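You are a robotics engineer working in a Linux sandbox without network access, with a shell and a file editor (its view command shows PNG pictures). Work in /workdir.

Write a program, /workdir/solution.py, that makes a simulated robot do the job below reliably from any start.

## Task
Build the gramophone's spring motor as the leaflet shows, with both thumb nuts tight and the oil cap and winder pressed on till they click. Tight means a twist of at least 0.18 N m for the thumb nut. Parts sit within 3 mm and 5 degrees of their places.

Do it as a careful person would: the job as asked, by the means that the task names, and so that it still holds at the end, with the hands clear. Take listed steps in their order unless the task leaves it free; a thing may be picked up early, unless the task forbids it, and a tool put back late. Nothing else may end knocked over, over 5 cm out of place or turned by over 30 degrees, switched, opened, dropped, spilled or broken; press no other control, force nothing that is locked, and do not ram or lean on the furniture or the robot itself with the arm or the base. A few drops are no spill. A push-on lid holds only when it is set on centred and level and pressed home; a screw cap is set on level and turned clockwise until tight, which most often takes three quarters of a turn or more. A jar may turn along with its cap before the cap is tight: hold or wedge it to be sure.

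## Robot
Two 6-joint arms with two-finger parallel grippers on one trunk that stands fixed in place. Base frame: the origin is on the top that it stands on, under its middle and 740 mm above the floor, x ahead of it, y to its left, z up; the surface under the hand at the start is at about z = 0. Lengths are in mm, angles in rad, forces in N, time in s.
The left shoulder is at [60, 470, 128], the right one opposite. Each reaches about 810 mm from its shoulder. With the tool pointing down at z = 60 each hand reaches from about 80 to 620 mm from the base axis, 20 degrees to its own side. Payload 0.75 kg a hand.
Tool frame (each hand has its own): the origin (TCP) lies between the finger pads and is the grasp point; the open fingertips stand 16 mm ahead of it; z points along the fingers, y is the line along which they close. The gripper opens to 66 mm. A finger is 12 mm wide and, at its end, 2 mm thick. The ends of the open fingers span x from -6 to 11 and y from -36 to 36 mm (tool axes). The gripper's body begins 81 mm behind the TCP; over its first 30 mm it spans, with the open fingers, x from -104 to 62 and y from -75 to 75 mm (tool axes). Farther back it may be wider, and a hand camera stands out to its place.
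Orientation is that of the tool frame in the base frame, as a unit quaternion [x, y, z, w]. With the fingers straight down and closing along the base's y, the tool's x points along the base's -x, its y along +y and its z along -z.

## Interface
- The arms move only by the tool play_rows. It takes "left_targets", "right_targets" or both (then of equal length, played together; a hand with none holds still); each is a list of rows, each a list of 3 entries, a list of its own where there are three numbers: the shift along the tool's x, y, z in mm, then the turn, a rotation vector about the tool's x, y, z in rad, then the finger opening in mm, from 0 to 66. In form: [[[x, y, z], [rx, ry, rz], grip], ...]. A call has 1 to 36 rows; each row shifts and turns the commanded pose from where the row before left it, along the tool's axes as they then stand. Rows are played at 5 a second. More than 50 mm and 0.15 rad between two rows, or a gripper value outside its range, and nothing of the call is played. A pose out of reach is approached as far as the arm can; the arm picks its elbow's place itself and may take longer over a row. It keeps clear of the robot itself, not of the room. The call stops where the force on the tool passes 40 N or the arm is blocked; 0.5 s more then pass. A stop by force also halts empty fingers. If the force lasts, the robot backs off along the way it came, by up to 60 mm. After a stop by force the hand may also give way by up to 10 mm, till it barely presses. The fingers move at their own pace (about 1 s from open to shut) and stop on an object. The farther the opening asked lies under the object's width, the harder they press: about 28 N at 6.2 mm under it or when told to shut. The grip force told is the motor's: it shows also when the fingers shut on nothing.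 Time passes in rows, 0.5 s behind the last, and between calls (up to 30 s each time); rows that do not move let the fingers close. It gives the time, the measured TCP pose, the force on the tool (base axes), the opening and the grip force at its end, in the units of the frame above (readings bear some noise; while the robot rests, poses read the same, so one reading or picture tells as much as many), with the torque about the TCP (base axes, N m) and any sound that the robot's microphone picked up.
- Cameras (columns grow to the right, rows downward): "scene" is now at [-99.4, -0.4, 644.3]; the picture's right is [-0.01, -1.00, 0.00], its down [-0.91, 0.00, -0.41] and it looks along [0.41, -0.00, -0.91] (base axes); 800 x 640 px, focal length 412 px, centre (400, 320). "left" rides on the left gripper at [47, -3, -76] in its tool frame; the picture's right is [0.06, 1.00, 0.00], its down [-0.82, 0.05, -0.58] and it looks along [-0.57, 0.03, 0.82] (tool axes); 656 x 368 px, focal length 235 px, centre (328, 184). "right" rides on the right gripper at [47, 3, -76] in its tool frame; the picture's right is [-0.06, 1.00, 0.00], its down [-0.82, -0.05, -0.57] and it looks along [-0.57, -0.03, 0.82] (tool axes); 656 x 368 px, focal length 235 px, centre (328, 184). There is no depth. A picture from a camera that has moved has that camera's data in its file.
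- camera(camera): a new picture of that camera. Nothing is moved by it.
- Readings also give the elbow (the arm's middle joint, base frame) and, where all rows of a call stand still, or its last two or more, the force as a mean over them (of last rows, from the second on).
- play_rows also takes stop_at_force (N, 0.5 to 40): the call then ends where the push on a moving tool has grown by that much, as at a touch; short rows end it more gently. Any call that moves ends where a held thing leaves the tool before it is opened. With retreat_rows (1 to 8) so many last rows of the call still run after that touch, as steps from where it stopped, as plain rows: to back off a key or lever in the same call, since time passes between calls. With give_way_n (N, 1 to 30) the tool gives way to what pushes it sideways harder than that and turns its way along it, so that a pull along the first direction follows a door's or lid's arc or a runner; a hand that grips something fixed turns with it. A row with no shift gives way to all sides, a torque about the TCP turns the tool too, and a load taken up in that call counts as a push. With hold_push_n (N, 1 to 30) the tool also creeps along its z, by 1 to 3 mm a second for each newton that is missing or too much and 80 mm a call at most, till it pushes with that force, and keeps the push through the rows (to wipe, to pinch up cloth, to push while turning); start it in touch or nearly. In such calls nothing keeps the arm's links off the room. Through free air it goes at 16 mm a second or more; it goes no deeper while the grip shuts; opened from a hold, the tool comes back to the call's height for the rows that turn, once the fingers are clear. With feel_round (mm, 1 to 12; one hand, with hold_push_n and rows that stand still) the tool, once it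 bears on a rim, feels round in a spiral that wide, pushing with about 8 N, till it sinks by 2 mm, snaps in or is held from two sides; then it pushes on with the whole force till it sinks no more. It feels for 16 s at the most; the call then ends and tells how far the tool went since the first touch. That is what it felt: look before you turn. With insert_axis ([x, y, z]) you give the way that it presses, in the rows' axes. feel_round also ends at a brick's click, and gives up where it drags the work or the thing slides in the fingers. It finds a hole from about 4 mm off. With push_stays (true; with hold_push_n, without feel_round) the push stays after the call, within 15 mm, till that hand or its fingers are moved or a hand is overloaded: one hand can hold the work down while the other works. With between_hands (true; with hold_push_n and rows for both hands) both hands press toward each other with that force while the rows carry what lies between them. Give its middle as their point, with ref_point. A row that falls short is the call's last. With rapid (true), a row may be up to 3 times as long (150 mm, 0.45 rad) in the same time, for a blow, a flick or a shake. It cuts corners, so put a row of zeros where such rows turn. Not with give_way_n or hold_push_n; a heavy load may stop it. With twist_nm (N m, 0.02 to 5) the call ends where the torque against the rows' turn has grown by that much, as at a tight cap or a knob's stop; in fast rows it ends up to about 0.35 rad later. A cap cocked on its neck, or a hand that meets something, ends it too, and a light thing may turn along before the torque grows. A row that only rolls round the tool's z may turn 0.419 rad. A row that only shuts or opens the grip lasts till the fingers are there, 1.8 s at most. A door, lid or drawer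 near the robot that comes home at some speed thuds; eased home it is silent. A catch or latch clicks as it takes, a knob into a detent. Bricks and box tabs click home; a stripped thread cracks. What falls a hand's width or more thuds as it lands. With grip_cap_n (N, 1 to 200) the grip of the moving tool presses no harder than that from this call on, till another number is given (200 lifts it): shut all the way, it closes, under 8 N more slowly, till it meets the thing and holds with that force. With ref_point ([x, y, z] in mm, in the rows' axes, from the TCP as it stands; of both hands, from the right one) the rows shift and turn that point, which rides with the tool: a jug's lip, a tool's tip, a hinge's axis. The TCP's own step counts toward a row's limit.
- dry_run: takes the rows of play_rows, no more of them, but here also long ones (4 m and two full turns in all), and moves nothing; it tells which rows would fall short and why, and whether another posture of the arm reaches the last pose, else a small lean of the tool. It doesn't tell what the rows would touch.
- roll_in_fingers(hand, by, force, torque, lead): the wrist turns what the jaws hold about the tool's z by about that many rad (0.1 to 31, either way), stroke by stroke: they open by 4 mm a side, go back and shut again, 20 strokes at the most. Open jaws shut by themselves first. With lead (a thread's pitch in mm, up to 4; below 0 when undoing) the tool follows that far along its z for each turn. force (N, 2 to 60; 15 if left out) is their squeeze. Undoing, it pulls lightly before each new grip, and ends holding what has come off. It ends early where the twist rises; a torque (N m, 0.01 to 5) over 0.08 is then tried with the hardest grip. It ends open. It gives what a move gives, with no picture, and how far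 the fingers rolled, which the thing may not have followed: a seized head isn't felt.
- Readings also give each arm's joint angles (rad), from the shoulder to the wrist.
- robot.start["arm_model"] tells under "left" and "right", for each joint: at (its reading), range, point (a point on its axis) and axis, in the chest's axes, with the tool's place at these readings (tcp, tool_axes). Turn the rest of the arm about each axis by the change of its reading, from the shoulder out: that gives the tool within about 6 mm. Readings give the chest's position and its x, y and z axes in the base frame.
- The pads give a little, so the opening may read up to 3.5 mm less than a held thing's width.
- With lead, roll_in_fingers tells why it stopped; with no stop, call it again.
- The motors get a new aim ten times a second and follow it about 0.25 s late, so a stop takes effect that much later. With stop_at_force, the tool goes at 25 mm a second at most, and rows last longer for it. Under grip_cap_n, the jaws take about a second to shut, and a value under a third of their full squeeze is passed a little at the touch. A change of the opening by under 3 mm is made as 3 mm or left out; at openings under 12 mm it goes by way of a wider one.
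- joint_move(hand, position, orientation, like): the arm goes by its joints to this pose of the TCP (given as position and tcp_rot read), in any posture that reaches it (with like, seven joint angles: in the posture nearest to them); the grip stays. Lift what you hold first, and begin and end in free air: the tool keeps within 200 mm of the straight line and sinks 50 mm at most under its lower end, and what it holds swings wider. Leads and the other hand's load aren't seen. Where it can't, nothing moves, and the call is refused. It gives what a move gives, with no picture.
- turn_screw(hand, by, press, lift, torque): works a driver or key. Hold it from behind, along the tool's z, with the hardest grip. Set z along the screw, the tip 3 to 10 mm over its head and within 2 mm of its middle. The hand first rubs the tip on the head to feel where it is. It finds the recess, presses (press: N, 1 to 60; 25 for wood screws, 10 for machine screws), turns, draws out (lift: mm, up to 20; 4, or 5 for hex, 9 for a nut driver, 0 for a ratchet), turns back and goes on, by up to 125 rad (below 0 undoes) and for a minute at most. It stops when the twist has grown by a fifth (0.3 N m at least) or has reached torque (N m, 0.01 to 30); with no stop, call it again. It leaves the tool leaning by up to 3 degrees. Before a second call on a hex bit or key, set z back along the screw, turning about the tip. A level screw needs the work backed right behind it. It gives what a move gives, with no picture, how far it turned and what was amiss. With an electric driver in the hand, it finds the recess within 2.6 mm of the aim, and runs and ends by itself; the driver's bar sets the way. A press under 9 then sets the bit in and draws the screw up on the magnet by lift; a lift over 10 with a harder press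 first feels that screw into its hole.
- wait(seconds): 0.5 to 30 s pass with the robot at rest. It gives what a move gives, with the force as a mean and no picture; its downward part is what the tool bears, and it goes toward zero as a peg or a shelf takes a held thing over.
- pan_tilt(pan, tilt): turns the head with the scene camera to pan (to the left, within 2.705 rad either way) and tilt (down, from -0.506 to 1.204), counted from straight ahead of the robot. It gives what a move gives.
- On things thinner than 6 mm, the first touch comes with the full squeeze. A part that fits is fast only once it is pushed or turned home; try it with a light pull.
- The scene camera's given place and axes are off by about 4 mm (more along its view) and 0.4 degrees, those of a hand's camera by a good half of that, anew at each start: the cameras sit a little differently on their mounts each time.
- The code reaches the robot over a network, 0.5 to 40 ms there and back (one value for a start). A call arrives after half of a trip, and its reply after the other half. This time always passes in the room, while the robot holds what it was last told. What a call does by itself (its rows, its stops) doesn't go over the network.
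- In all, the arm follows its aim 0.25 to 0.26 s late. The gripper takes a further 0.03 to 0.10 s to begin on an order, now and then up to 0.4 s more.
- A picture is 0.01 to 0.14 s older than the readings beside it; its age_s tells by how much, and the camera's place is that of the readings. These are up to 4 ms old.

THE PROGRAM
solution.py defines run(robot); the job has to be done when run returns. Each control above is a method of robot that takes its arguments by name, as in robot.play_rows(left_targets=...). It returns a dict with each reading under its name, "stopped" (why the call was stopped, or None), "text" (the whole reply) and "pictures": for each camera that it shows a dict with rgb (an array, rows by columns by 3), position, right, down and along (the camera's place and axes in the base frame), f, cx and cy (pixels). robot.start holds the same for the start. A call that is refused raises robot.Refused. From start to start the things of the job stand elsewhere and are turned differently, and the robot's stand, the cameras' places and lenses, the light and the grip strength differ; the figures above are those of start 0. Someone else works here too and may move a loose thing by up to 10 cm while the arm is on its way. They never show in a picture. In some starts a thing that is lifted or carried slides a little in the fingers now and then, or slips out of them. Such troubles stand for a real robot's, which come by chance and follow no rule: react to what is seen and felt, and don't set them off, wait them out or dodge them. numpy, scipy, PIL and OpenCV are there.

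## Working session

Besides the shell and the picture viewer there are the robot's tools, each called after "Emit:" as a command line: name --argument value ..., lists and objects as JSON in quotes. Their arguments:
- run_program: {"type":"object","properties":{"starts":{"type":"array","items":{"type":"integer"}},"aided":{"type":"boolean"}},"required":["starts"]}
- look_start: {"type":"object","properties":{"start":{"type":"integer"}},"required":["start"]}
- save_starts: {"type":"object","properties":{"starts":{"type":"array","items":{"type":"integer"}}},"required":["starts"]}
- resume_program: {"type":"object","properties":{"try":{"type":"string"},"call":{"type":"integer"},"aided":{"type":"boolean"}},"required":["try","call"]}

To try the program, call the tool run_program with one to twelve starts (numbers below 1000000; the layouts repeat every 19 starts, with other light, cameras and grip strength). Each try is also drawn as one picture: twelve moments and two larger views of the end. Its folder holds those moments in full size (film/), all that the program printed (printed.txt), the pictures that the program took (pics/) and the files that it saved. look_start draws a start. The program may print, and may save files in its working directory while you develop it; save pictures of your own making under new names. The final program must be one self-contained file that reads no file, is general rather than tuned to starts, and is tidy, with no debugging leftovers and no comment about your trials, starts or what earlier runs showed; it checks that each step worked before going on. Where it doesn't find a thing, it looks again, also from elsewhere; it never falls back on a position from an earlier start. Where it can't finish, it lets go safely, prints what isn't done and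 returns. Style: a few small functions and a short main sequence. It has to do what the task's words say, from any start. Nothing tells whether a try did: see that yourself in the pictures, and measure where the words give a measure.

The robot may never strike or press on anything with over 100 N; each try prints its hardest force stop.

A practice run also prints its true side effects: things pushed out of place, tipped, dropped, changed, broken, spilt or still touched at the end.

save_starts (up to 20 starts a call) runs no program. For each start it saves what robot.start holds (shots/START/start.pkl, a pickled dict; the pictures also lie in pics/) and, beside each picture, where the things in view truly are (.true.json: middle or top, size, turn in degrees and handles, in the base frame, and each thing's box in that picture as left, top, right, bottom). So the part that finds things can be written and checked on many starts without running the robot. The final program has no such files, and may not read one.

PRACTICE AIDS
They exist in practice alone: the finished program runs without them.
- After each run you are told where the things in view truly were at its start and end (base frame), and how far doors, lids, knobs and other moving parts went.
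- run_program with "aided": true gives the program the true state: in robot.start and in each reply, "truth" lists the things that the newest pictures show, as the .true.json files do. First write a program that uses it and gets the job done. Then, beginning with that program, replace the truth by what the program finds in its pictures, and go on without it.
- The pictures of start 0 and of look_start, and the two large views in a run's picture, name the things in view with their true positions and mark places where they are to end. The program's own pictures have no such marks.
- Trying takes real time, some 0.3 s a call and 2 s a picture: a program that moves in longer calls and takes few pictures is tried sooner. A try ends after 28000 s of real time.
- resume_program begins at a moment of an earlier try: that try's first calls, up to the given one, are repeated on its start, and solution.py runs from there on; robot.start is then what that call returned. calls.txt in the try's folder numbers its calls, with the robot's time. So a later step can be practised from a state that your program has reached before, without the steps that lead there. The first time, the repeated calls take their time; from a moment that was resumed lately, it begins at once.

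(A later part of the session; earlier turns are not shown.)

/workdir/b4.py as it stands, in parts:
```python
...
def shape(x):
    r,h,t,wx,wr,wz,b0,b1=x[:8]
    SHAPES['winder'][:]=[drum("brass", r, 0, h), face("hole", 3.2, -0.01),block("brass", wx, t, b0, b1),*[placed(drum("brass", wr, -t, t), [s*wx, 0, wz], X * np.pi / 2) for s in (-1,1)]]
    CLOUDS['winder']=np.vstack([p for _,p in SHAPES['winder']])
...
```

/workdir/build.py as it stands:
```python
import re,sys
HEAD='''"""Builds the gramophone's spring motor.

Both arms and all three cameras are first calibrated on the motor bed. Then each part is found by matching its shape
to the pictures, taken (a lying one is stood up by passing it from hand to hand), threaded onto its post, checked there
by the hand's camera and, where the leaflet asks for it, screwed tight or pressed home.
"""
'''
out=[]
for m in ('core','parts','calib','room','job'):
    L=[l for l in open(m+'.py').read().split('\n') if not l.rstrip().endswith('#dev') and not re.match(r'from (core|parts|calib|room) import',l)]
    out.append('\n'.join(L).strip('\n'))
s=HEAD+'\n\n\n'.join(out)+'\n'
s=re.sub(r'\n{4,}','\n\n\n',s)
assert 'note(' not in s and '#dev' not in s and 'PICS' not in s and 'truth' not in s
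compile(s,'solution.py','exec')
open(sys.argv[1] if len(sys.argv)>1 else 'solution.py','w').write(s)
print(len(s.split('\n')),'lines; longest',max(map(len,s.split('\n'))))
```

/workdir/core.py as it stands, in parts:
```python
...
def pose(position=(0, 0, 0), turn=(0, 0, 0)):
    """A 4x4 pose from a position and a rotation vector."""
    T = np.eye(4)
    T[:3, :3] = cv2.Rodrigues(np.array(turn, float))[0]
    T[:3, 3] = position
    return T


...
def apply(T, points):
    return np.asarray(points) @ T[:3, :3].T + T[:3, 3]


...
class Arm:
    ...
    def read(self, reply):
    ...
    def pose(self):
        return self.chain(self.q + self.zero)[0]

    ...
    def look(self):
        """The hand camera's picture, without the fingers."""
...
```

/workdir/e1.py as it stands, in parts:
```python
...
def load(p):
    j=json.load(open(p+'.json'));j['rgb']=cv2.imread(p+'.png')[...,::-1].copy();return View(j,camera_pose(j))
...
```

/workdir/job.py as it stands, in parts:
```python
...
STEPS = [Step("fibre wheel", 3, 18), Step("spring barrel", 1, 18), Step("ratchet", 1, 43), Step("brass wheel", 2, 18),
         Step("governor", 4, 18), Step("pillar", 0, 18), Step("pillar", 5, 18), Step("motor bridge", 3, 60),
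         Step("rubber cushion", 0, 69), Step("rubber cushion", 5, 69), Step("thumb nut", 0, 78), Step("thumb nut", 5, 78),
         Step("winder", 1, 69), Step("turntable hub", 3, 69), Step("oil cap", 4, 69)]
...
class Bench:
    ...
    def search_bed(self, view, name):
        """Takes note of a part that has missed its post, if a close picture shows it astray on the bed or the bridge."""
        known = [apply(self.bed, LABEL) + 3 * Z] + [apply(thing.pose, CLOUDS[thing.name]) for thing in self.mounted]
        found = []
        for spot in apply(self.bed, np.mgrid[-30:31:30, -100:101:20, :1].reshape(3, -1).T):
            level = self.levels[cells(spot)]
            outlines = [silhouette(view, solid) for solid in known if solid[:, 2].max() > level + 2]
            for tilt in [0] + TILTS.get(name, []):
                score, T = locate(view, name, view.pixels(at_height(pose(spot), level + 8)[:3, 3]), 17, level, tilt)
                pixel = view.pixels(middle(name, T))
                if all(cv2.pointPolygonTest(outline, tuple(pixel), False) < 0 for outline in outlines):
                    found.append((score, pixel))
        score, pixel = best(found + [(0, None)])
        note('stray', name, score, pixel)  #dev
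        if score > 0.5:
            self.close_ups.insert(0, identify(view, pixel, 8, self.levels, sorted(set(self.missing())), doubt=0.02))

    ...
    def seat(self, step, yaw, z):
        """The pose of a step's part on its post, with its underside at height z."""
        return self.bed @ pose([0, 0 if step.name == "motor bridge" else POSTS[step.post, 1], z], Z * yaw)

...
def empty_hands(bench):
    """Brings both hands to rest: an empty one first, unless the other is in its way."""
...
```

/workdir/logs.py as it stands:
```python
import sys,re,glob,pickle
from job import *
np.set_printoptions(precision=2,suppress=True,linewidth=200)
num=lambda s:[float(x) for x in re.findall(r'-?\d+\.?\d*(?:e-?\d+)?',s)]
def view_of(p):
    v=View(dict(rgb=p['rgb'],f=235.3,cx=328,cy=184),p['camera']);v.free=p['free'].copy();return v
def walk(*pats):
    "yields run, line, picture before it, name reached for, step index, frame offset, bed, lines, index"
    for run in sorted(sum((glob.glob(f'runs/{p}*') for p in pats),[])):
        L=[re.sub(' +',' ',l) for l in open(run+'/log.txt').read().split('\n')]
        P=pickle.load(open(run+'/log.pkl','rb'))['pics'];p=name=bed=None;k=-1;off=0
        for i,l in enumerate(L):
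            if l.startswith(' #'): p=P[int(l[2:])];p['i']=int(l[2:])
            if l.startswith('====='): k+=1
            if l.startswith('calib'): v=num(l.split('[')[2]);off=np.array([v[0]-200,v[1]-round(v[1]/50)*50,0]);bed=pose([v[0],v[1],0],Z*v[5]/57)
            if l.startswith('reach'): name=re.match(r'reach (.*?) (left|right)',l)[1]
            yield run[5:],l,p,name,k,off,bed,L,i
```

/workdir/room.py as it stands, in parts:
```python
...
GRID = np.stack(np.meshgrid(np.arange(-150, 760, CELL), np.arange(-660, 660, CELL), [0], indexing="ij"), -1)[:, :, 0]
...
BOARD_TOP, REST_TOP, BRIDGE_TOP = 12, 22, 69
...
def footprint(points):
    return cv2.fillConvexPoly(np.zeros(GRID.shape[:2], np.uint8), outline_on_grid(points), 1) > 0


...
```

```bash
cd /workdir && cut -c1-190 runs/058_start180/log.txt | grep -v '^sight' | tr -s ' ' | awk '/^ #/{printf "%s",$0;next}{print}' | head -60
```

```text
===== governor 4 456
survey 38 [] [('pillar', array([ -85., -404.]))]
reach governor left [90.6 68.5 10.2] yaw -83.12 lean 28.65 room 4
 #0inspect governor [-1.1 -1.6 0. -0. -0. 2.8] ['governo~10:0.50', 'pillar~9:0.43', 'turntab0:0.22', 'pillar0:0.22']
 #1 #2closed 11.8 33.3 12.2 [ 8.4 -0.9 9. ]
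reach governor right [ 230. -109.2 219.4] yaw 66.38 lean 0.0 room 4
giver [0. 0.1 0. ]
 #3 #4 #5closed 16.3 33.2 16.6 [ 3.8 -0.3 46.9]
giver [-0.4 0.2 0.2] ([-6.0, 3.0, -4.0], 5)
 #6in hand 0.36 [ 0.9 -1.2 0. -0.3 0. 21.4] ([-8.0, 2.0, -3.0], 2)
bed 0.98 [0.2 0.3 0.4] 0.06
near [-0.1 -0.3 83.5 -0.1 -0. -0.2] F [0.6 3.8 0.1] 16.0
sunk [-3.2 3.1 80.8 -0.2 0.3 -0.2] F [-0.8 -2.7 14.3] 16.0
 push 4 [196.2 -42.1 94. ] [-1.6 -3.9 -0.2] it sank and bears again, or is held from two sides; the com
SETBACK the governor slid off its post
set aside governor [315. 0. 0.]
 down [317.3 4.6 4.5] [ 2.7 5.8 15.3]
survey 36 [] [('pillar', array([ -86., -404.]))]
 #7bed 0.98 [0.1 0.5 0.7] 0.09
 #8mounted governor 0.1 [-4.9 -1.6] []
stray governor 0.27 [302.3 212.2]
SETBACK it isn't on its post
survey 38 [] [('pillar', array([ -85., -404.]))]
reach governor right [318.4 7.3 10.2] yaw 64.41 lean 8.59 room 4
 #9inspect governor [ 0.7 0.7 0. 0. -0. 0. ] ['governo~10:0.58', 'pillar~9:0.39', 'thumb n~13:0.35', 'pillar-0:0.26']
 #10 #11closed 11.8 32.5 12.2 [ 9.4 0.6 10. ]
reach governor left [229.6 109.9 218.9] yaw -66.19 lean 0.0 room 4
giver [ 0.1 -0.1 0.1]
 #12 #13 #14closed 17.1 32.8 16.6 [ 3.5 0.5 46.7]
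giver [-0.5 -0.3 0.3] ([-4.0, 0.0, -1.0], 6)
 #15in hand 0.46 [ 0.2 0.4 0. 0.1 -0. -10. ] ([-6.0, 1.0, -3.0], 2)
bed 0.99 [0.7 0.1 0.7] -0.0
near [ 0.4 -0.4 81.5 0. -0.2 0.2] F [-1.4 5. -0.2] 16.7
sunk [ 0.1 -1.5 79.7 -0.1 -0.2 0.1] F [-3.2 8.1 8.9] 16.7
 push 4 [205.6 -55.9 66.1] [ 0.9 -4.1 2.4] it sank and bears again, or is held from two sides; the comm
felt [ 0.2 1.1 19.5 1.1 0.1 -0. ] F [ 0.2 -1.5 0.2] 16.7
 #16on axis governor 0.3 [-1.4 -1.2] ([-6.0, 2.0, -2.0], 1)
lowered [ 0.3 0.3 19.3 -0.3 -0.1 0.1] F [ 2.7 -8.7 3.5] 16.7
 #17mounted governor 0.54 [ 0.4 -0.4] [([200.0, -50.0, 38.0], 0)]
```

```bash
cd /workdir && cat > hook.py <<'EOF'
_a=min(b.arms,key=lambda a:norm(a.pose[:3,3]-b.bed[:3,3]))
b.levels=b.levels.copy();b.levels[footprint(apply(b.bed,CLOUDS['motor bed']))]=PLATE_TOP
b.search_bed(_a.look(),'governor')
empty_hands(b)
EOF
echo "runs/052_start184/state0_119.pkl 4 475" > resume.txt
```

```text
(no output)
```

Emit:
resume_program --try "051_start184" --call 475 --aided true

```text
start 184: the program ran to its end; ended at 786 s after 120 calls; force stops 0; side effects: none; picture: runs/059_start184/film.png
truly, at the start (base frame, mm): fibre wheel middle [200.0, 299.0, 19.0], turned 86.0 degrees; spring barrel middle [321.0, -26.0, 13.0], turned -143.0 degrees; brass wheel middle [290.0, -170.0, 15.0], turned -134.0 degrees; ratchet middle [66.0, 65.0, 8.0], turned -62.0 degrees; governor middle [200.0, 155.0, 32.0], turned 12.0 degrees; motor bridge middle [281.0, -365.0, 27.0], turned -79.0 degrees; pillar middle [42.0, -221.0, 21.0], turned 98.0 degrees; rubber cushion middle [301.0, -97.0, 5.0], turned -108.0 degrees; pillar middle [376.0, -286.0, 21.0], turned 108.0 degrees; rubber cushion middle [84.0, -284.0, 5.0], turned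 42.0 degrees; turntable hub middle [111.0, -205.0, 9.0], turned -77.0 degrees; thumb nut middle [177.0, -252.0, 7.0], turned -41.0 degrees; thumb nut middle [323.0, -179.0, 7.0], turned -177.0 degrees; oil cap middle [96.0, -41.0, 9.0], turned 175.0 degrees; winder middle [44.0, -86.0, 9.0], turned 96.0 degrees; bridge rest middle [281.0, -365.0, 11.0], turned -79.0 degrees
truly, at the end (base frame, mm): fibre wheel middle [200.0, -123.0, 37.0], turned 125.0 degrees; spring barrel middle [200.0, -55.0, 31.0], turned -113.0 degrees; brass wheel middle [200.0, -91.0, 38.0], turned 147.0 degrees; ratchet middle [200.0, -55.0, 51.0], turned -4.0 degrees; governor middle [197.0, -151.0, 38.0], turned 66.0 degrees; motor bridge middle [281.0, -365.0, 27.0], turned -79.0 degrees; pillar middle [42.0, -221.0, 21.0], turned 98.0 degrees; rubber cushion middle [301.0, -97.0, 5.0], turned -108.0 degrees; pillar middle [376.0, -286.0, 21.0], turned 108.0 degrees; rubber cushion middle [84.0, -284.0, 5.0], turned 42.0 degrees; turntable hub middle [111.0, -205.0, 9.0], turned -77.0 degrees; thumb nut middle [177.0, -252.0, 7.0], turned -41.0 degrees; thumb nut middle [323.0, -179.0, 7.0], turned -177.0 degrees; oil cap middle [96.0, -41.0, 9.0], turned 175.0 degrees; winder middle [44.0, -86.0, 9.0], turned 96.0 degrees; bridge rest middle [281.0, -365.0, 11.0], turned -79.0 degrees
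```

```bash
cd /workdir && cut -c1-190 runs/059_start184/log.txt | grep -v '^sight' | tr -s ' ' | awk '/^ #/{printf "%s",$0;next}{print}' | head -24
```

```text
 #0stray governor 0.5 [343.1 44.8]
===== governor 4 490
survey 27 [] []
 #1peer [ 108.9 -204.8 -0. ] [('rubber cushion', array([ 83., -283., -0.]), np.float64(0.93)), ('rubber cushion', array([ 82., -283., -0.]), np.float64(0.92)), ('winder', array([ 25., -
 #2peer [ 91.9 -42.5 0. ] [('thumb nut', array([ 323., -179., 0.]), np.float64(0.94)), ('rubber cushion', array([301., -96., -0.]), np.float64(0.94)), ('winder', array([ 24., -87., 14.])
survey 26 [] []
reach governor right [ 205.9 -175.1 28.2] yaw 29.37 lean 14.32 room 3
 #3inspect governor [-0.7 1. 0. -0. -0. 1.4] ['governo~28:0.50', 'governo~10:0.35', 'thumb n~13:0.31', 'rubber ~28:0.31']
 #4 #5closed 17.0 26.6 16.6 [-31.2 -0.3 21.4]
set aside governor [309.2 18. 10.3]
 down [309.9 18.5 9.6] [-1. -1.2 8.4]
survey 32 [] []
reach governor left [309.7 16.9 10.2] yaw -116.83 lean 0.0 room 4
 #6inspect governor [-0.4 -1. 0. -0. 0. -1.4] ['governo~10:0.58', 'pillar~9:0.47', 'rubber ~10:0.35', 'turntab-0:0.28']
 #7 #8closed 12.0 27.1 12.2 [10.2 0.1 11.2]
reach governor right [ 230.9 -108.6 214.6] yaw 66.73 lean 0.0 room 4
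giver [-0.2 0.5 -0.3]
 #9 #10 #11closed 16.2 27.1 16.6 [ 3.7 1.2 46.6]
giver [0.1 0.8 0.2] ([0.0, 2.0, 1.0], 5)
 #12in hand 0.32 [ 0.6 -1.5 0. -0.2 -0. 21.4] ([-1.0, 1.0, 0.0], 2)
bed 0.99 [-0.3 0.1 0.1] -0.08
near [ 0.3 -0.2 82.3 0.2 -0.2 -0.2] F [ 0. 0.7 -1.2] 16.0
sunk [ 0.3 -1.4 71.1 -1.3 0.5 -0.2] F [0.8 0.5 2. ] 16.0
 #13on axis governor 0.33 [0.1 0.3] ([-1.0, 1.0, -0.0], 1)
```

```bash
cd /workdir && rm -f hook.py && cat > i8.py <<'EOF'
from logs import *
import job,core,types
cv2.setNumThreads(1)
def jb(pat):
    out=[]
    b=pickle.load(open('runs/052_start184/state0_119.pkl','rb'))
    for run,l,p,name,k,off,bed,L,i in walk(pat):
        if l.startswith('mounted') and k<14 and k!=6 and float(re.search(r'(\d\.\d+)',l)[1])>.3:
            b.bed=bed;b.mounted=[Thing(s.name,b.seat(s,np.pi/2,s.seat),1) for s in STEPS[:k+1]];b.close_ups=[]
            b.levels=np.zeros(GRID.shape[:2],np.float32);b.levels[footprint(apply(bed,CLOUDS['motor bed']))]=PLATE_TOP
            if k>=7: b.levels[footprint(apply(b.mounted[7].pose,CLOUDS['motor bridge']))]=BRIDGE_TOP
            b.search_bed(view_of(p),STEPS[k+1].name);out.append((k+1,num(LOG[-1])[0],run,p['i']))
    return out
from multiprocessing import Pool
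R=sum(Pool(2).map(jb,[r[5:] for r in sorted(glob.glob('runs/035_*'))[:6]]),[])
for k in range(1,15):
    r=sorted([x for x in R if x[0]==k],key=lambda x:-x[1])
    if r: print(STEPS[k].name,[x[1] for x in r],r[0][2:])
EOF
time python3 i8.py
```

```text
spring barrel [0.18, 0.18, 0.17, 0.16, 0.15, 0.15] ('035_start122', 19)
ratchet [0.48, 0.47, 0.47, 0.46, 0.45, 0.45] ('035_start115', 25)
brass wheel [0.23, 0.18, 0.17, 0.17, 0.17, 0.16] ('035_start122', 34)
governor [0.26, 0.25, 0.25, 0.23, 0.23, 0.21] ('035_start120', 37)
pillar [0.51, 0.47, 0.45, 0.44, 0.41, 0.4] ('035_start120', 43)
pillar [0.53, 0.52, 0.52, 0.52, 0.5, 0.48] ('035_start115', 49)
rubber cushion [0.41, 0.4, 0.4, 0.39, 0.37, 0.36] ('035_start121', 64)
rubber cushion [0.34, 0.33, 0.33, 0.32, 0.31, 0.28] ('035_start120', 69)
thumb nut [0.42, 0.4, 0.39, 0.39, 0.35, 0.35] ('035_start122', 90)
thumb nut [0.44, 0.41, 0.41, 0.38, 0.37, 0.35] ('035_start115', 85)
winder [0.35, 0.32, 0.31, 0.3, 0.3, 0.29] ('035_start122', 105)
turntable hub [0.26, 0.24, 0.23, 0.23, 0.22, 0.22] ('035_start120', 105)
oil cap [0.47, 0.41, 0.4, 0.39, 0.38, 0.31] ('035_start121', 112)
real	0m58.351s
user	1m50.958s
sys	0m1.450s
```

```bash
cd /workdir && grep -h '^stray' runs/04[4-9]*/log.txt | cut -c1-100; sed -i 's/        if score > 0.5:$/        if score > 0.55:/' job.py && grep -n "score > 0.55" job.py && echo 15 > upto.txt && python3 build.py && python3 -c "import ast;ast.parse(open('solution.py').read())" && wc -l solution.py && awk 'length>135' solution.py | wc -l && mkdir -p bak/c11b && cp core.py parts.py calib.py room.py job.py bak/c11b/ && cp solution.py final_v6.py; python3 lint.py | head
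```

```text
stray rubber cushion 0.88 [198.9 154.9  69. ] 1.0
stray rubber cushion 0.92 [197.1 -45.5  78.8] 0.0
stray oil cap 0.19 [207.9  -7.8  77. ] 0.0
stray oil cap 0.43 [195.2   8.7  77. ] 0.0
287:        if score > 0.55:
1909 lines; longest 132
1908 solution.py
0
undefined a top
undefined x top
undefined y top
undefined name top
undefined shape top
undefined points top
undefined side top
unused local opening finger_points
unused local spans finger_outline
unused local self sample
```

Emit:
run_program --starts '[188,189,190,191,192,193,194,195,196,197,198,199]'

```text
start 188: the program ran to its end; ended at 2289 s after 1740 calls; force stops 0; side effects: none; picture: runs/060_start188/film.png
truly, at the start (base frame, mm): fibre wheel middle [111.0, 309.0, 19.0], turned -115.0 degrees; spring barrel middle [33.0, 219.0, 13.0], turned -122.0 degrees; brass wheel middle [315.0, 298.0, 20.0], turned 116.0 degrees; ratchet middle [93.0, 112.0, 8.0], turned 127.0 degrees; governor middle [364.0, 141.0, 20.0], turned -172.0 degrees; motor bridge middle [285.0, -265.0, 27.0], turned -90.0 degrees; pillar middle [53.0, -110.0, 21.0], turned 36.0 degrees; rubber cushion middle [148.0, -254.0, 5.0], turned -90.0 degrees; pillar middle [112.0, -206.0, 21.0], turned -12.0 degrees; rubber cushion middle [88.0, -248.0, 5.0], turned 59.0 degrees; turntable hub middle [291.0, 95.0, 9.0], turned -112.0 degrees; thumb nut middle [358.0, -42.0, 7.0], turned -8.0 degrees; thumb nut middle [8.0, -237.0, 7.0], turned 131.0 degrees; oil cap middle [308.0, 47.0, 9.0], turned 49.0 degrees; winder middle [95.0, -2.0, 9.0], turned -11.0 degrees; leaflet middle [507.0, -17.0, 133.0], turned -89.0 degrees
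truly, at the end (base frame, mm): fibre wheel middle [200.0, -23.0, 37.0], turned -130.0 degrees; spring barrel middle [200.0, 45.0, 31.0], turned -122.0 degrees; brass wheel middle [200.0, 9.0, 38.0], turned 56.0 degrees; governor middle [199.0, -56.0, 38.0], turned 158.0 degrees; motor bridge middle [201.0, 0.0, 65.0], turned -90.0 degrees; pillar middle [200.0, 90.0, 39.0], turned 22.0 degrees; pillar middle [200.0, -91.0, 39.0], turned 4.0 degrees; rubber cushion middle [200.0, -53.0, 73.0], turned -1.0 degrees; turntable hub middle [200.0, -23.0, 77.0], turned 173.0 degrees; thumb nut middle [200.0, 90.0, 84.0], turned -68.0 degrees; thumb nut middle [200.0, -90.0, 84.0], turned 96.0 degrees; oil cap middle [309.0, -3.0, 9.0], turned 41.0 degrees; winder middle [200.0, 45.0, 89.0], turned 91.0 degrees; bridge rest middle [285.0, -265.0, 11.0], turned -90.0 degrees; wheel board middle [219.0, 239.0, 13.0], turned -115.0 degrees; mug middle [570.0, -530.0, 48.0], turned -78.0 degrees
Setback with the rubber cushion: it has shifted in the fingers
Setback with the rubber cushion: it isn't on its post
Setback with the winder: the hands can't meet
Setback with the winder: the hands can't meet
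Setback with the oil cap: it doesn't click
Setback with the oil cap: it isn't on its post
Setback with the oil cap: the oil cap slid off its post
Setback with the oil cap: it isn't on its post
Setback with the oil cap: the oil cap slid off its post
Setback with the oil cap: it isn't on its post
Setback with the oil cap: the oil cap slid off its post
Setback with the oil cap: it isn't on its post
Setback with the oil cap: the oil cap slid off its post
Setback with the oil cap: it isn't on its post
Setback with the oil cap: the oil cap slid off its post
Setback with the oil cap: it isn't on its post
Setback with the oil cap: the oil cap slid off its post
Setback with the oil cap: it isn't on its post
Setback with the oil cap: the oil cap slid off its post
Setback with the oil cap: it isn't on its post
Setback with the oil cap: the oil cap slid off its post
Setback with the oil cap: it isn't on its post
Setback with the oil cap: the oil cap slid off its post
Setback with the oil cap: it isn't on its post
Stopped: oil cap on post 5: it isn't on its post
Not done: oil cap on post 5

start 189: the program ran to its end; ended at 1418 s after 1006 calls; force stops 0; side effects: none; picture: runs/060_start189/film.png
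truly, at the start (base frame, mm): fibre wheel middle [260.0, 400.0, 19.0], turned 73.0 degrees; spring barrel middle [164.0, 238.0, 13.0], turned -33.0 degrees; brass wheel middle [352.0, 100.0, 20.0], turned -40.0 degrees; ratchet middle [101.0, 167.0, 8.0], turned 103.0 degrees; governor middle [304.0, 268.0, 32.0], turned -148.0 degrees; motor bridge middle [305.0, -275.0, 27.0], turned -85.0 degrees; pillar middle [378.0, 6.0, 21.0], turned 81.0 degrees; rubber cushion middle [313.0, 34.0, 5.0], turned -32.0 degrees; pillar middle [318.0, -67.0, 21.0], turned -55.0 degrees; rubber cushion middle [175.0, -250.0, 5.0], turned 49.0 degrees; turntable hub middle [25.0, -122.0, 9.0], turned -45.0 degrees; thumb nut middle [76.0, -303.0, 7.0], turned 180.0 degrees; thumb nut middle [55.0, -255.0, 7.0], turned -165.0 degrees; oil cap middle [128.0, -298.0, 9.0], turned -170.0 degrees; winder middle [169.0, -176.0, 9.0], turned -32.0 degrees; leaflet middle [514.0, -70.0, 133.0], turned -88.0 degrees
truly, at the end (base frame, mm): fibre wheel middle [200.0, -23.0, 37.0], turned -2.0 degrees; spring barrel middle [200.0, 44.0, 31.0], turned -63.0 degrees; brass wheel middle [200.0, 9.0, 38.0], turned -84.0 degrees; governor middle [199.0, -56.0, 38.0], turned 159.0 degrees; motor bridge middle [201.0, 0.0, 64.0], turned -90.0 degrees; pillar middle [200.0, -90.0, 39.0], turned 124.0 degrees; pillar middle [200.0, 90.0, 39.0], turned -67.0 degrees; rubber cushion middle [200.0, -90.0, 73.0], turned 66.0 degrees; turntable hub middle [200.0, -24.0, 77.0], turned 76.0 degrees; thumb nut middle [200.0, -90.0, 84.0], turned 175.0 degrees; thumb nut middle [200.0, 90.0, 84.0], turned 114.0 degrees; oil cap middle [200.0, -53.0, 78.0], turned -153.0 degrees; winder middle [200.0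, 45.0, 89.0], turned 91.0 degrees; bridge rest middle [305.0, -275.0, 11.0], turned -85.0 degrees; wheel board middle [274.0, 229.0, 13.0], turned -85.0 degrees; mug middle [570.0, -530.0, 48.0], turned -78.0 degrees
Setback with the rubber cushion: it has shifted in the fingers
Setback with the rubber cushion: it isn't on its post
The spring motor is built.

start 190: the program ran to its end; ended at 1175 s after 914 calls; force stops 0; side effects: none; picture: runs/060_start190/film.png
truly, at the start (base frame, mm): fibre wheel middle [18.0, 273.0, 19.0], turned 120.0 degrees; spring barrel middle [96.0, 95.0, 13.0], turned -15.0 degrees; brass wheel middle [282.0, 345.0, 20.0], turned -173.0 degrees; ratchet middle [161.0, 238.0, 8.0], turned -18.0 degrees; governor middle [363.0, 176.0, 20.0], turned 136.0 degrees; motor bridge middle [266.0, -258.0, 27.0], turned -87.0 degrees; pillar middle [89.0, -235.0, 21.0], turned -4.0 degrees; rubber cushion middle [197.0, -339.0, 5.0], turned -19.0 degrees; pillar middle [131.0, -220.0, 21.0], turned -170.0 degrees; rubber cushion middle [387.0, -223.0, 5.0], turned -20.0 degrees; turntable hub middle [312.0, 86.0, 9.0], turned -33.0 degrees; thumb nut middle [136.0, -349.0, 7.0], turned -10.0 degrees; thumb nut middle [391.0, -22.0, 7.0], turned 88.0 degrees; oil cap middle [131.0, -309.0, 9.0], turned -166.0 degrees; winder middle [138.0, -161.0, 9.0], turned -103.0 degrees; wheel board middle [280.0, 245.0, 13.0], turned -90.0 degrees
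truly, at the end (base frame, mm): fibre wheel middle [200.0, -23.0, 37.0], turned 135.0 degrees; spring barrel middle [200.0, 45.0, 31.0], turned -61.0 degrees; brass wheel middle [200.0, 9.0, 38.0], turned 127.0 degrees; governor middle [197.0, -53.0, 38.0], turned 92.0 degrees; motor bridge middle [200.0, 0.0, 64.0], turned -90.0 degrees; pillar middle [200.0, -90.0, 39.0], turned -23.0 degrees; rubber cushion middle [200.0, -90.0, 73.0], turned 41.0 degrees; pillar middle [200.0, 90.0, 39.0], turned 175.0 degrees; turntable hub middle [200.0, -23.0, 77.0], turned -64.0 degrees; thumb nut middle [200.0, -90.0, 84.0], turned -5.0 degrees; thumb nut middle [200.0, 90.0, 84.0], turned -53.0 degrees; oil cap middle [200.0, -53.0, 78.0], turned -137.0 degrees; winder middle [200.0, 45.0, 89.0], turned 90.0 degrees; bridge rest middle [266.0, -258.0, 11.0], turned -87.0 degrees; wheel board middle [280.0, 245.0, 13.0], turned -90.0 degrees; mug middle [570.0, -530.0, 48.0], turned -78.0 degrees
The spring motor is built.

start 191: the program ran to its end; ended at 1195 s after 962 calls; force stops 0; side effects: none; picture: runs/060_start191/film.png
truly, at the start (base frame, mm): fibre wheel middle [207.0, 266.0, 19.0], turned 59.0 degrees; spring barrel middle [100.0, 314.0, 13.0], turned -39.0 degrees; brass wheel middle [39.0, 133.0, 20.0], turned -128.0 degrees; ratchet middle [109.0, 132.0, 8.0], turned -93.0 degrees; governor middle [291.0, 275.0, 20.0], turned -69.0 degrees; motor bridge middle [286.0, -266.0, 27.0], turned -90.0 degrees; pillar middle [126.0, -191.0, 21.0], turned -102.0 degrees; rubber cushion middle [187.0, -285.0, 5.0], turned 7.0 degrees; pillar middle [111.0, 43.0, 21.0], turned -89.0 degrees; rubber cushion middle [349.0,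 -171.0, 5.0], turned 4.0 degrees; turntable hub middle [204.0, 147.0, 9.0], turned 96.0 degrees; thumb nut middle [130.0, -279.0, 7.0], turned -105.0 degrees; thumb nut middle [305.0, -114.0, 7.0], turned -9.0 degrees; oil cap middle [74.0, -272.0, 9.0], turned -8.0 degrees; winder middle [213.0, -183.0, 9.0], turned 73.0 degrees; leaflet middle [498.0, -88.0, 133.0], turned -92.0 degrees
truly, at the end (base frame, mm): fibre wheel middle [201.0, -24.0, 37.0], turned 29.0 degrees; spring barrel middle [202.0, 44.0, 31.0], turned -54.0 degrees; brass wheel middle [202.0, 8.0, 38.0], turned -129.0 degrees; ratchet middle [202.0, 44.0, 51.0], turned -138.0 degrees; governor middle [204.0, -55.0, 38.0], turned -112.0 degrees; motor bridge middle [201.0, -1.0, 64.0], turned -91.0 degrees; pillar middle [200.0, -91.0, 39.0], turned -87.0 degrees; pillar middle [203.0, 89.0, 39.0], turned -85.0 degrees; rubber cushion middle [203.0, 89.0, 73.0], turned -114.0 degrees; turntable hub middle [201.0, -24.0, 77.0], turned 135.0 degrees; thumb nut middle [200.0, -91.0, 84.0], turned -100.0 degrees; thumb nut middle [204.0, 89.0, 84.0], turned -61.0 degrees; oil cap middle [201.0, -54.0, 78.0], turned -9.0 degrees; winder middle [203.0, 44.0, 89.0], turned 89.0 degrees; bridge rest middle [286.0, -266.0, 11.0], turned -90.0 degrees; wheel board middle [334.0, 243.0, 13.0], turned -89.0 degrees
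The spring motor is built.

start 192: the program ran to its end; ended at 3635 s after 3208 calls; force stops 0; side effects: none; picture: runs/060_start192/film.png
truly, at the start (base frame, mm): fibre wheel middle [84.0, 312.0, 19.0], turned 46.0 degrees; spring barrel middle [196.0, 275.0, 13.0], turned -99.0 degrees; brass wheel middle [277.0, 318.0, 32.0], turned -138.0 degrees; ratchet middle [455.0, 390.0, 8.0], turned 3.0 degrees; governor middle [354.0, 220.0, 20.0], turned -93.0 degrees; motor bridge middle [298.0, -146.0, 27.0], turned -89.0 degrees; pillar middle [-4.0, -249.0, 21.0], turned 155.0 degrees; rubber cushion middle [176.0, -300.0, 5.0], turned -150.0 degrees; pillar middle [109.0, -151.0, 21.0], turned -140.0 degrees; rubber cushion middle [380.0, -153.0, 5.0], turned 127.0 degrees; turntable hub middle [326.0, 87.0, 9.0], turned 43.0 degrees; thumb nut middle [68.0, -196.0, 7.0], turned -67.0 degrees; thumb nut middle [131.0, -237.0, 7.0], turned -16.0 degrees; oil cap middle [108.0, 100.0, 9.0], turned 64.0 degrees; winder middle [36.0, 159.0, 9.0], turned -53.0 degrees; bridge rest middle [298.0, -146.0, 11.0], turned -89.0 degrees
truly, at the end (base frame, mm): fibre wheel middle [200.0, 77.0, 37.0], turned 37.0 degrees; spring barrel middle [200.0, 145.0, 31.0], turned -144.0 degrees; brass wheel middle [200.0, 109.0, 38.0], turned 32.0 degrees; governor middle [201.0, 44.0, 38.0], turned -151.0 degrees; motor bridge middle [199.0, 100.0, 64.0], turned -90.0 degrees; pillar middle [200.0, 10.0, 39.0], turned 168.0 degrees; pillar middle [200.0, 190.0, 39.0], turned 179.0 degrees; turntable hub middle [335.0, 150.0, 11.0], turned -75.0 degrees; thumb nut middle [200.0, 190.0, 84.0], turned -149.0 degrees; thumb nut middle [200.0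, 10.0, 84.0], turned -23.0 degrees; oil cap middle [99.0, -42.0, 9.0], turned 40.0 degrees; winder middle [200.0, 145.0, 89.0], turned 90.0 degrees; wheel board middle [280.0, 345.0, 13.0], turned -90.0 degrees; mug middle [570.0, -430.0, 48.0], turned -78.0 degrees; bridge rest middle [298.0, -146.0, 11.0], turned -89.0 degrees; motor bed middle [200.0, 100.0, 48.0], turned -90.0 degrees
Setback with the brass wheel: stopped in row 3 (left hand): the held thing left the tool; the commanded pose is now the measured one
Setback with the governor: stopped in row 3 (left hand): the held thing left the tool; the commanded pose is now the measured one
Setback with the rubber cushion: it has shifted in the fingers
Setback with the rubber cushion: it isn't on its post
Setback with the turntable hub: stopped in row 4 (left hand): the held thing left the tool; the commanded pose is now the measured one
Setback with the turntable hub: it can't be seen or got at
Setback with the turntable hub: it can't be seen or got at
Setback with the turntable hub: it can't be seen or got at
Setback with the turntable hub: it can't be seen or got at
Setback with the turntable hub: it can't be seen or got at
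Setback with the turntable hub: it can't be seen or got at
Setback with the turntable hub: it can't be seen or got at
Setback with the turntable hub: it can't be seen or got at
Setback with the turntable hub: it can't be seen or got at
Stopped: turntable hub on post 4: it can't be seen or got at
Not done: turntable hub on post 4, oil cap on post 5

start 193: the program ran to its end; ended at 1222 s after 1048 calls; force stops 0; side effects: none; picture: runs/060_start193/film.png
truly, at the start (base frame, mm): fibre wheel middle [58.0, 160.0, 19.0], turned -75.0 degrees; spring barrel middle [194.0, 241.0, 13.0], turned -173.0 degrees; brass wheel middle [351.0, 278.0, 20.0], turned 28.0 degrees; ratchet middle [85.0, 89.0, 8.0], turned -50.0 degrees; governor middle [313.0, 138.0, 9.0], turned 162.0 degrees; motor bridge middle [336.0, -248.0, 27.0], turned -92.0 degrees; pillar middle [91.0, 28.0, 21.0], turned 110.0 degrees; rubber cushion middle [232.0, -237.0, 5.0], turned 50.0 degrees; pillar middle [48.0, -255.0, 21.0], turned -111.0 degrees; rubber cushion middle [161.0, -354.0, 5.0], turned 92.0 degrees; turntable hub middle [147.0, 350.0, 9.0], turned 74.0 degrees; thumb nut middle [315.0, -1.0, 7.0], turned 102.0 degrees; thumb nut middle [187.0, -303.0, 7.0], turned -76.0 degrees; oil cap middle [293.0, 56.0, 9.0], turned 125.0 degrees; winder middle [168.0, -183.0, 9.0], turned 171.0 degrees; motor bed middle [200.0, 0.0, 48.0], turned -90.0 degrees
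truly, at the end (base frame, mm): fibre wheel middle [200.0, -23.0, 37.0], turned -75.0 degrees; spring barrel middle [200.0, 45.0, 31.0], turned 141.0 degrees; brass wheel middle [200.0, 9.0, 38.0], turned -40.0 degrees; governor middle [203.0, -52.0, 38.0], turned -67.0 degrees; motor bridge middle [200.0, 0.0, 64.0], turned -90.0 degrees; pillar middle [200.0, 90.0, 39.0], turned 157.0 degrees; pillar middle [200.0, -90.0, 39.0], turned -112.0 degrees; rubber cushion middle [200.0, -90.0, 73.0], turned 139.0 degrees; turntable hub middle [200.0, -23.0, 77.0], turned 43.0 degrees; thumb nut middle [200.0, 90.0, 84.0], turned 50.0 degrees; thumb nut middle [200.0, -90.0, 84.0], turned -53.0 degrees; oil cap middle [200.0, -53.0, 78.0], turned 65.0 degrees; winder middle [200.0, 45.0, 89.0], turned 90.0 degrees; wheel board middle [280.0, 245.0, 13.0], turned -90.0 degrees; bridge rest middle [336.0, -248.0, 11.0], turned -92.0 degrees; mug middle [570.0, -530.0, 48.0], turned -78.0 degrees
Setback with the rubber cushion: it has shifted in the fingers
Setback with the rubber cushion: it isn't on its post
Setback with the rubber cushion: the rubber cushion was pushed aside by its post
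Setback with the rubber cushion: it isn't on its post
Setback with the turntable hub: stopped in row 3 (left hand): the held thing left the tool; the commanded pose is now the measured one
The spring motor is built.

start 194: the program ran to its end; ended at 1324 s after 968 calls; force stops 0; side effects: none; picture: runs/060_start194/film.png
truly, at the start (base frame, mm): fibre wheel middle [57.0, 289.0, 19.0], turned 77.0 degrees; spring barrel middle [150.0, 250.0, 13.0], turned -134.0 degrees; brass wheel middle [290.0, 173.0, 32.0], turned 109.0 degrees; ratchet middle [100.0, -31.0, 8.0], turned 42.0 degrees; governor middle [51.0, 219.0, 20.0], turned -154.0 degrees; motor bridge middle [195.0, -251.0, 27.0], turned -99.0 degrees; pillar middle [398.0, -46.0, 21.0], turned -158.0 degrees; rubber cushion middle [390.0, 60.0, 5.0], turned 130.0 degrees; pillar middle [99.0, -172.0, 21.0], turned 179.0 degrees; rubber cushion middle [18.0, -191.0, 5.0], turned 11.0 degrees; turntable hub middle [328.0, -53.0, 9.0], turned -63.0 degrees; thumb nut middle [104.0, -234.0, 7.0], turned -142.0 degrees; thumb nut middle [80.0, -114.0, 7.0], turned -27.0 degrees; oil cap middle [341.0, 36.0, 9.0], turned -46.0 degrees; winder middle [34.0, -281.0, 9.0], turned -142.0 degrees; leaflet middle [533.0, 39.0, 133.0], turned -91.0 degrees
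truly, at the end (base frame, mm): fibre wheel middle [200.0, -23.0, 37.0], turned 119.0 degrees; spring barrel middle [200.0, 45.0, 31.0], turned -149.0 degrees; brass wheel middle [200.0, 9.0, 38.0], turned 65.0 degrees; governor middle [201.0, -56.0, 38.0], turned -156.0 degrees; motor bridge middle [200.0, 0.0, 64.0], turned -90.0 degrees; pillar middle [200.0, 90.0, 39.0], turned 81.0 degrees; pillar middle [200.0, -90.0, 39.0], turned -157.0 degrees; rubber cushion middle [200.0, -90.0, 73.0], turned -22.0 degrees; turntable hub middle [200.0, -23.0, 77.0], turned -33.0 degrees; thumb nut middle [200.0, -90.0, 84.0], turned -151.0 degrees; thumb nut middle [200.0, 90.0, 84.0], turned -132.0 degrees; oil cap middle [200.0, -53.0, 78.0], turned -75.0 degrees; winder middle [200.0, 45.0, 89.0], turned 91.0 degrees; wheel board middle [283.0, 239.0, 13.0], turned -73.0 degrees; bridge rest middle [195.0, -251.0, 11.0], turned -99.0 degrees; mug middle [570.0, -530.0, 48.0], turned -78.0 degrees
Setback with the fibre wheel: the fibre wheel isn't where it was seen
The spring motor is built.

start 195: the program ran to its end; ended at 1161 s after 885 calls; force stops 0; side effects: none; picture: runs/060_start195/film.png
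truly, at the start (base frame, mm): fibre wheel middle [49.0, 169.0, 19.0], turned -95.0 degrees; spring barrel middle [228.0, 375.0, 13.0], turned 84.0 degrees; brass wheel middle [359.0, 199.0, 20.0], turned 120.0 degrees; ratchet middle [335.0, -6.0, 8.0], turned -86.0 degrees; governor middle [121.0, 345.0, 20.0], turned -11.0 degrees; motor bridge middle [336.0, -275.0, 27.0], turned -76.0 degrees; pillar middle [380.0, 52.0, 21.0], turned 71.0 degrees; rubber cushion middle [313.0, -124.0, 5.0], turned 21.0 degrees; pillar middle [205.0, -280.0, 21.0], turned -46.0 degrees; rubber cushion middle [224.0, -358.0, 5.0], turned -171.0 degrees; turntable hub middle [180.0, 172.0, 9.0], turned -15.0 degrees; thumb nut middle [297.0, -79.0, 7.0], turned -11.0 degrees; thumb nut middle [3.0, -147.0, 7.0], turned 9.0 degrees; oil cap middle [274.0, 143.0, 9.0], turned -16.0 degrees; winder middle [81.0, -285.0, 9.0], turned 20.0 degrees; bridge rest middle [336.0, -275.0, 11.0], turned -76.0 degrees
truly, at the end (base frame, mm): fibre wheel middle [200.0, -23.0, 37.0], turned -95.0 degrees; spring barrel middle [200.0, 45.0, 31.0], turned 23.0 degrees; brass wheel middle [200.0, 9.0, 38.0], turned 75.0 degrees; governor middle [198.0, -51.0, 38.0], turned 32.0 degrees; motor bridge middle [200.0, 1.0, 64.0], turned -90.0 degrees; pillar middle [200.0, 90.0, 39.0], turned 67.0 degrees; pillar middle [200.0, -90.0, 39.0], turned -1.0 degrees; rubber cushion middle [200.0, -90.0, 73.0], turned -112.0 degrees; turntable hub middle [200.0, -23.0, 77.0], turned -60.0 degrees; thumb nut middle [200.0, 90.0, 84.0], turned -34.0 degrees; thumb nut middle [200.0, -90.0, 84.0], turned -57.0 degrees; oil cap middle [200.0, -53.0, 78.0], turned -1.0 degrees; winder middle [200.0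, 45.0, 89.0], turned 90.0 degrees; bridge rest middle [336.0, -275.0, 11.0], turned -76.0 degrees; wheel board middle [280.0, 245.0, 13.0], turned -90.0 degrees; mug middle [570.0, -530.0, 48.0], turned -78.0 degrees
The spring motor is built.

start 196: the program ran to its end; ended at 1156 s after 987 calls; force stops 0; side effects: none; picture: runs/060_start196/film.png
truly, at the start (base frame, mm): fibre wheel middle [55.0, 123.0, 19.0], turned -164.0 degrees; spring barrel middle [79.0, 316.0, 13.0], turned 143.0 degrees; brass wheel middle [359.0, 337.0, 20.0], turned -47.0 degrees; ratchet middle [53.0, -71.0, 8.0], turned -15.0 degrees; governor middle [42.0, 216.0, 20.0], turned 125.0 degrees; motor bridge middle [282.0, -232.0, 27.0], turned -90.0 degrees; pillar middle [315.0, 29.0, 21.0], turned 84.0 degrees; rubber cushion middle [95.0, -344.0, 5.0], turned 56.0 degrees; pillar middle [107.0, -252.0, 21.0], turned 109.0 degrees; rubber cushion middle [392.0, 140.0, 5.0], turned 66.0 degrees; turntable hub middle [162.0, 339.0, 9.0], turned 34.0 degrees; thumb nut middle [408.0, -224.0, 7.0], turned -110.0 degrees; thumb nut middle [197.0, -240.0, 7.0], turned 56.0 degrees; oil cap middle [125.0, -173.0, 9.0], turned 25.0 degrees; winder middle [297.0, 138.0, 9.0], turned -70.0 degrees; bridge rest middle [282.0, -232.0, 11.0], turned -90.0 degrees
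truly, at the end (base frame, mm): fibre wheel middle [200.0, 27.0, 37.0], turned -179.0 degrees; spring barrel middle [200.0, 95.0, 31.0], turned 136.0 degrees; brass wheel middle [200.0, 58.0, 38.0], turned -105.0 degrees; governor middle [197.0, -4.0, 38.0], turned 111.0 degrees; motor bridge middle [201.0, 51.0, 64.0], turned -90.0 degrees; pillar middle [200.0, 140.0, 39.0], turned 69.0 degrees; rubber cushion middle [200.0, -40.0, 73.0], turned -67.0 degrees; pillar middle [200.0, -40.0, 39.0], turned 111.0 degrees; turntable hub middle [200.0, 27.0, 77.0], turned 4.0 degrees; thumb nut middle [200.0, 140.0, 84.0], turned -127.0 degrees; thumb nut middle [200.0, -40.0, 84.0], turned -5.0 degrees; oil cap middle [200.0, -3.0, 78.0], turned 39.0 degrees; winder middle [200.0, 95.0, 89.0], turned 90.0 degrees; wheel board middle [296.0, 313.0, 13.0], turned -79.0 degrees; bridge rest middle [282.0, -232.0, 11.0], turned -90.0 degrees; mug middle [570.0, -480.0, 48.0], turned -78.0 degrees
Setback with the spring barrel: stopped in row 1 (left hand): the held thing left the tool; the commanded pose is now the measured one
The spring motor is built.

start 197: the program ran to its end; ended at 1112 s after 907 calls; force stops 0; side effects: none; picture: runs/060_start197/film.png
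truly, at the start (base frame, mm): fibre wheel middle [60.0, 118.0, 19.0], turned 108.0 degrees; spring barrel middle [370.0, 277.0, 13.0], turned -176.0 degrees; brass wheel middle [331.0, 175.0, 20.0], turned -7.0 degrees; ratchet middle [66.0, 314.0, 8.0], turned -157.0 degrees; governor middle [205.0, 340.0, 20.0], turned -174.0 degrees; motor bridge middle [223.0, -320.0, 27.0], turned -109.0 degrees; pillar middle [364.0, 72.0, 21.0], turned 18.0 degrees; rubber cushion middle [78.0, -344.0, 5.0], turned -135.0 degrees; pillar middle [301.0, -73.0, 21.0], turned -52.0 degrees; rubber cushion middle [462.0, -280.0, 5.0], turned 29.0 degrees; turntable hub middle [98.0, 31.0, 9.0], turned -166.0 degrees; thumb nut middle [-7.0, -263.0, 7.0], turned -160.0 degrees; thumb nut middle [78.0, -24.0, 7.0], turned -172.0 degrees; oil cap middle [167.0, 239.0, 9.0], turned -164.0 degrees; winder middle [351.0, -177.0, 9.0], turned -10.0 degrees; motor bed middle [200.0, 0.0, 48.0], turned -90.0 degrees
truly, at the end (base frame, mm): fibre wheel middle [200.0, -23.0, 37.0], turned 99.0 degrees; spring barrel middle [200.0, 44.0, 31.0], turned 123.0 degrees; brass wheel middle [200.0, 9.0, 38.0], turned -52.0 degrees; governor middle [197.0, -55.0, 38.0], turned 113.0 degrees; motor bridge middle [200.0, 0.0, 64.0], turned -90.0 degrees; pillar middle [200.0, 90.0, 39.0], turned -14.0 degrees; rubber cushion middle [200.0, -90.0, 73.0], turned 159.0 degrees; pillar middle [200.0, -91.0, 39.0], turned -23.0 degrees; turntable hub middle [200.0, -23.0, 77.0], turned -122.0 degrees; thumb nut middle [200.0, -90.0, 84.0], turned 162.0 degrees; thumb nut middle [200.0, 90.0, 84.0], turned -126.0 degrees; oil cap middle [200.0, -53.0, 78.0], turned 166.0 degrees; winder middle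 [200.0, 45.0, 89.0], turned 90.0 degrees; bridge rest middle [223.0, -320.0, 11.0], turned -109.0 degrees; wheel board middle [276.0, 263.0, 13.0], turned -88.0 degrees; mug middle [570.0, -530.0, 48.0], turned -78.0 degrees
Setback with the ratchet: stopped in row 4 (left hand): the held thing left the tool; the commanded pose is now the measured one
The spring motor is built.

start 198: the program ran to its end; ended at 1355 s after 959 calls; force stops 0; side effects: none; picture: runs/060_start198/film.png
truly, at the start (base frame, mm): fibre wheel middle [329.0, 70.0, 19.0], turned -62.0 degrees; spring barrel middle [177.0, 212.0, 13.0], turned 92.0 degrees; brass wheel middle [45.0, 204.0, 20.0], turned 115.0 degrees; ratchet middle [67.0, 182.0, 8.0], turned 171.0 degrees; governor middle [344.0, 279.0, 20.0], turned -115.0 degrees; motor bridge middle [269.0, -284.0, 27.0], turned -89.0 degrees; pillar middle [318.0, -60.0, 21.0], turned -74.0 degrees; rubber cushion middle [105.0, -197.0, 5.0], turned 116.0 degrees; pillar middle [360.0, -313.0, 21.0], turned 66.0 degrees; rubber cushion middle [55.0, 69.0, 5.0], turned -37.0 degrees; turntable hub middle [129.0, 345.0, 9.0], turned -131.0 degrees; thumb nut middle [170.0, -159.0, 7.0], turned 128.0 degrees; thumb nut middle [320.0, -122.0, 7.0], turned 64.0 degrees; oil cap middle [203.0, -239.0, 9.0], turned -3.0 degrees; winder middle [80.0, -58.0, 9.0], turned -92.0 degrees; leaflet middle [502.0, 18.0, 133.0], turned -83.0 degrees
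truly, at the end (base frame, mm): fibre wheel middle [200.0, -23.0, 37.0], turned -92.0 degrees; spring barrel middle [200.0, 45.0, 31.0], turned 63.0 degrees; brass wheel middle [200.0, 9.0, 38.0], turned -75.0 degrees; governor middle [202.0, -56.0, 38.0], turned -146.0 degrees; motor bridge middle [200.0, 0.0, 64.0], turned -90.0 degrees; pillar middle [200.0, 90.0, 39.0], turned -103.0 degrees; rubber cushion middle [200.0, -90.0, 73.0], turned 115.0 degrees; pillar middle [200.0, -90.0, 39.0], turned 125.0 degrees; turntable hub middle [200.0, -23.0, 77.0], turned -161.0 degrees; thumb nut middle [200.0, -90.0, 84.0], turned 122.0 degrees; thumb nut middle [200.0, 90.0, 84.0], turned 16.0 degrees; oil cap middle [200.0, -53.0, 78.0], turned 64.0 degrees; winder middle [200.0, 45.0, 89.0], turned 90.0 degrees; bridge rest middle [269.0, -284.0, 11.0], turned -89.0 degrees; wheel board middle [280.0, 245.0, 13.0], turned -90.0 degrees; mug middle [570.0, -530.0, 48.0], turned -78.0 degrees
Setback with the winder: the hands can't meet
The spring motor is built.

start 199: the program ran to its end; ended at 4227 s after 3470 calls; force stops 0; side effects: none; picture: runs/060_start199/film.png
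truly, at the start (base frame, mm): fibre wheel middle [62.0, 177.0, 19.0], turned -162.0 degrees; spring barrel middle [175.0, 268.0, 13.0], turned 63.0 degrees; brass wheel middle [329.0, 272.0, 20.0], turned -61.0 degrees; governor middle [90.0, -8.0, 20.0], turned -8.0 degrees; motor bridge middle [333.0, -285.0, 27.0], turned -93.0 degrees; pillar middle [309.0, -142.0, 21.0], turned -81.0 degrees; rubber cushion middle [17.0, -197.0, 5.0], turned 123.0 degrees; pillar middle [259.0, -156.0, 21.0], turned -141.0 degrees; rubber cushion middle [58.0, -299.0, 5.0], turned 82.0 degrees; turntable hub middle [40.0, -78.0, 9.0], turned -93.0 degrees; thumb nut middle [292.0, 58.0, 7.0], turned 78.0 degrees; thumb nut middle [98.0, -181.0, 7.0], turned 109.0 degrees; oil cap middle [165.0, -393.0, 9.0], turned -10.0 degrees; winder middle [149.0, -316.0, 9.0], turned -57.0 degrees; leaflet middle [506.0, 81.0, 133.0], turned -97.0 degrees; bridge rest middle [333.0, -285.0, 11.0], turned -93.0 degrees
truly, at the end (base frame, mm): fibre wheel middle [200.0, -23.0, 37.0], turned -165.0 degrees; spring barrel middle [200.0, 45.0, 31.0], turned 35.0 degrees; brass wheel middle [200.0, 9.0, 38.0], turned 164.0 degrees; motor bridge middle [199.0, -1.0, 64.0], turned -90.0 degrees; pillar middle [200.0, 90.0, 39.0], turned -67.0 degrees; pillar middle [200.0, -90.0, 39.0], turned -113.0 degrees; turntable hub middle [305.0, -2.0, 11.0], turned -164.0 degrees; thumb nut middle [200.0, 90.0, 84.0], turned -16.0 degrees; thumb nut middle [200.0, -90.0, 84.0], turned 106.0 degrees; oil cap middle [100.0, -75.0, 9.0], turned 101.0 degrees; winder middle [200.0, 45.0, 89.0], turned -90.0 degrees; bridge rest middle [333.0, -285.0, 11.0], turned -93.0 degrees; wheel board middle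 [276.0, 212.0, 13.0], turned -89.0 degrees; mug middle [570.0, -530.0, 48.0], turned -78.0 degrees; leaflet middle [512.0, 76.0, 133.0], turned -99.0 degrees
Setback with the fibre wheel: stopped in row 3 (left hand): the held thing left the tool; the commanded pose is now the measured one
Setback with the brass wheel: the brass wheel isn't where it was seen
Setback with the rubber cushion: the rubber cushion isn't where it was seen
Setback with the rubber cushion: the rubber cushion was pushed aside by its post
Setback with the rubber cushion: it isn't on its post
Setback with the winder: stopped in row 4 (right hand): the held thing left the tool; the commanded pose is now the measured one
Setback with the turntable hub: the turntable hub slipped out of the fingers
Setback with the turntable hub: it can't be seen or got at
Setback with the turntable hub: it can't be seen or got at
Setback with the turntable hub: it can't be seen or got at
Setback with the turntable hub: it can't be seen or got at
Setback with the turntable hub: it can't be seen or got at
Setback with the turntable hub: it can't be seen or got at
Setback with the turntable hub: it can't be seen or got at
Setback with the turntable hub: it can't be seen or got at
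Stopped: turntable hub on post 4: it can't be seen or got at
Not done: turntable hub on post 4, oil cap on post 5
```

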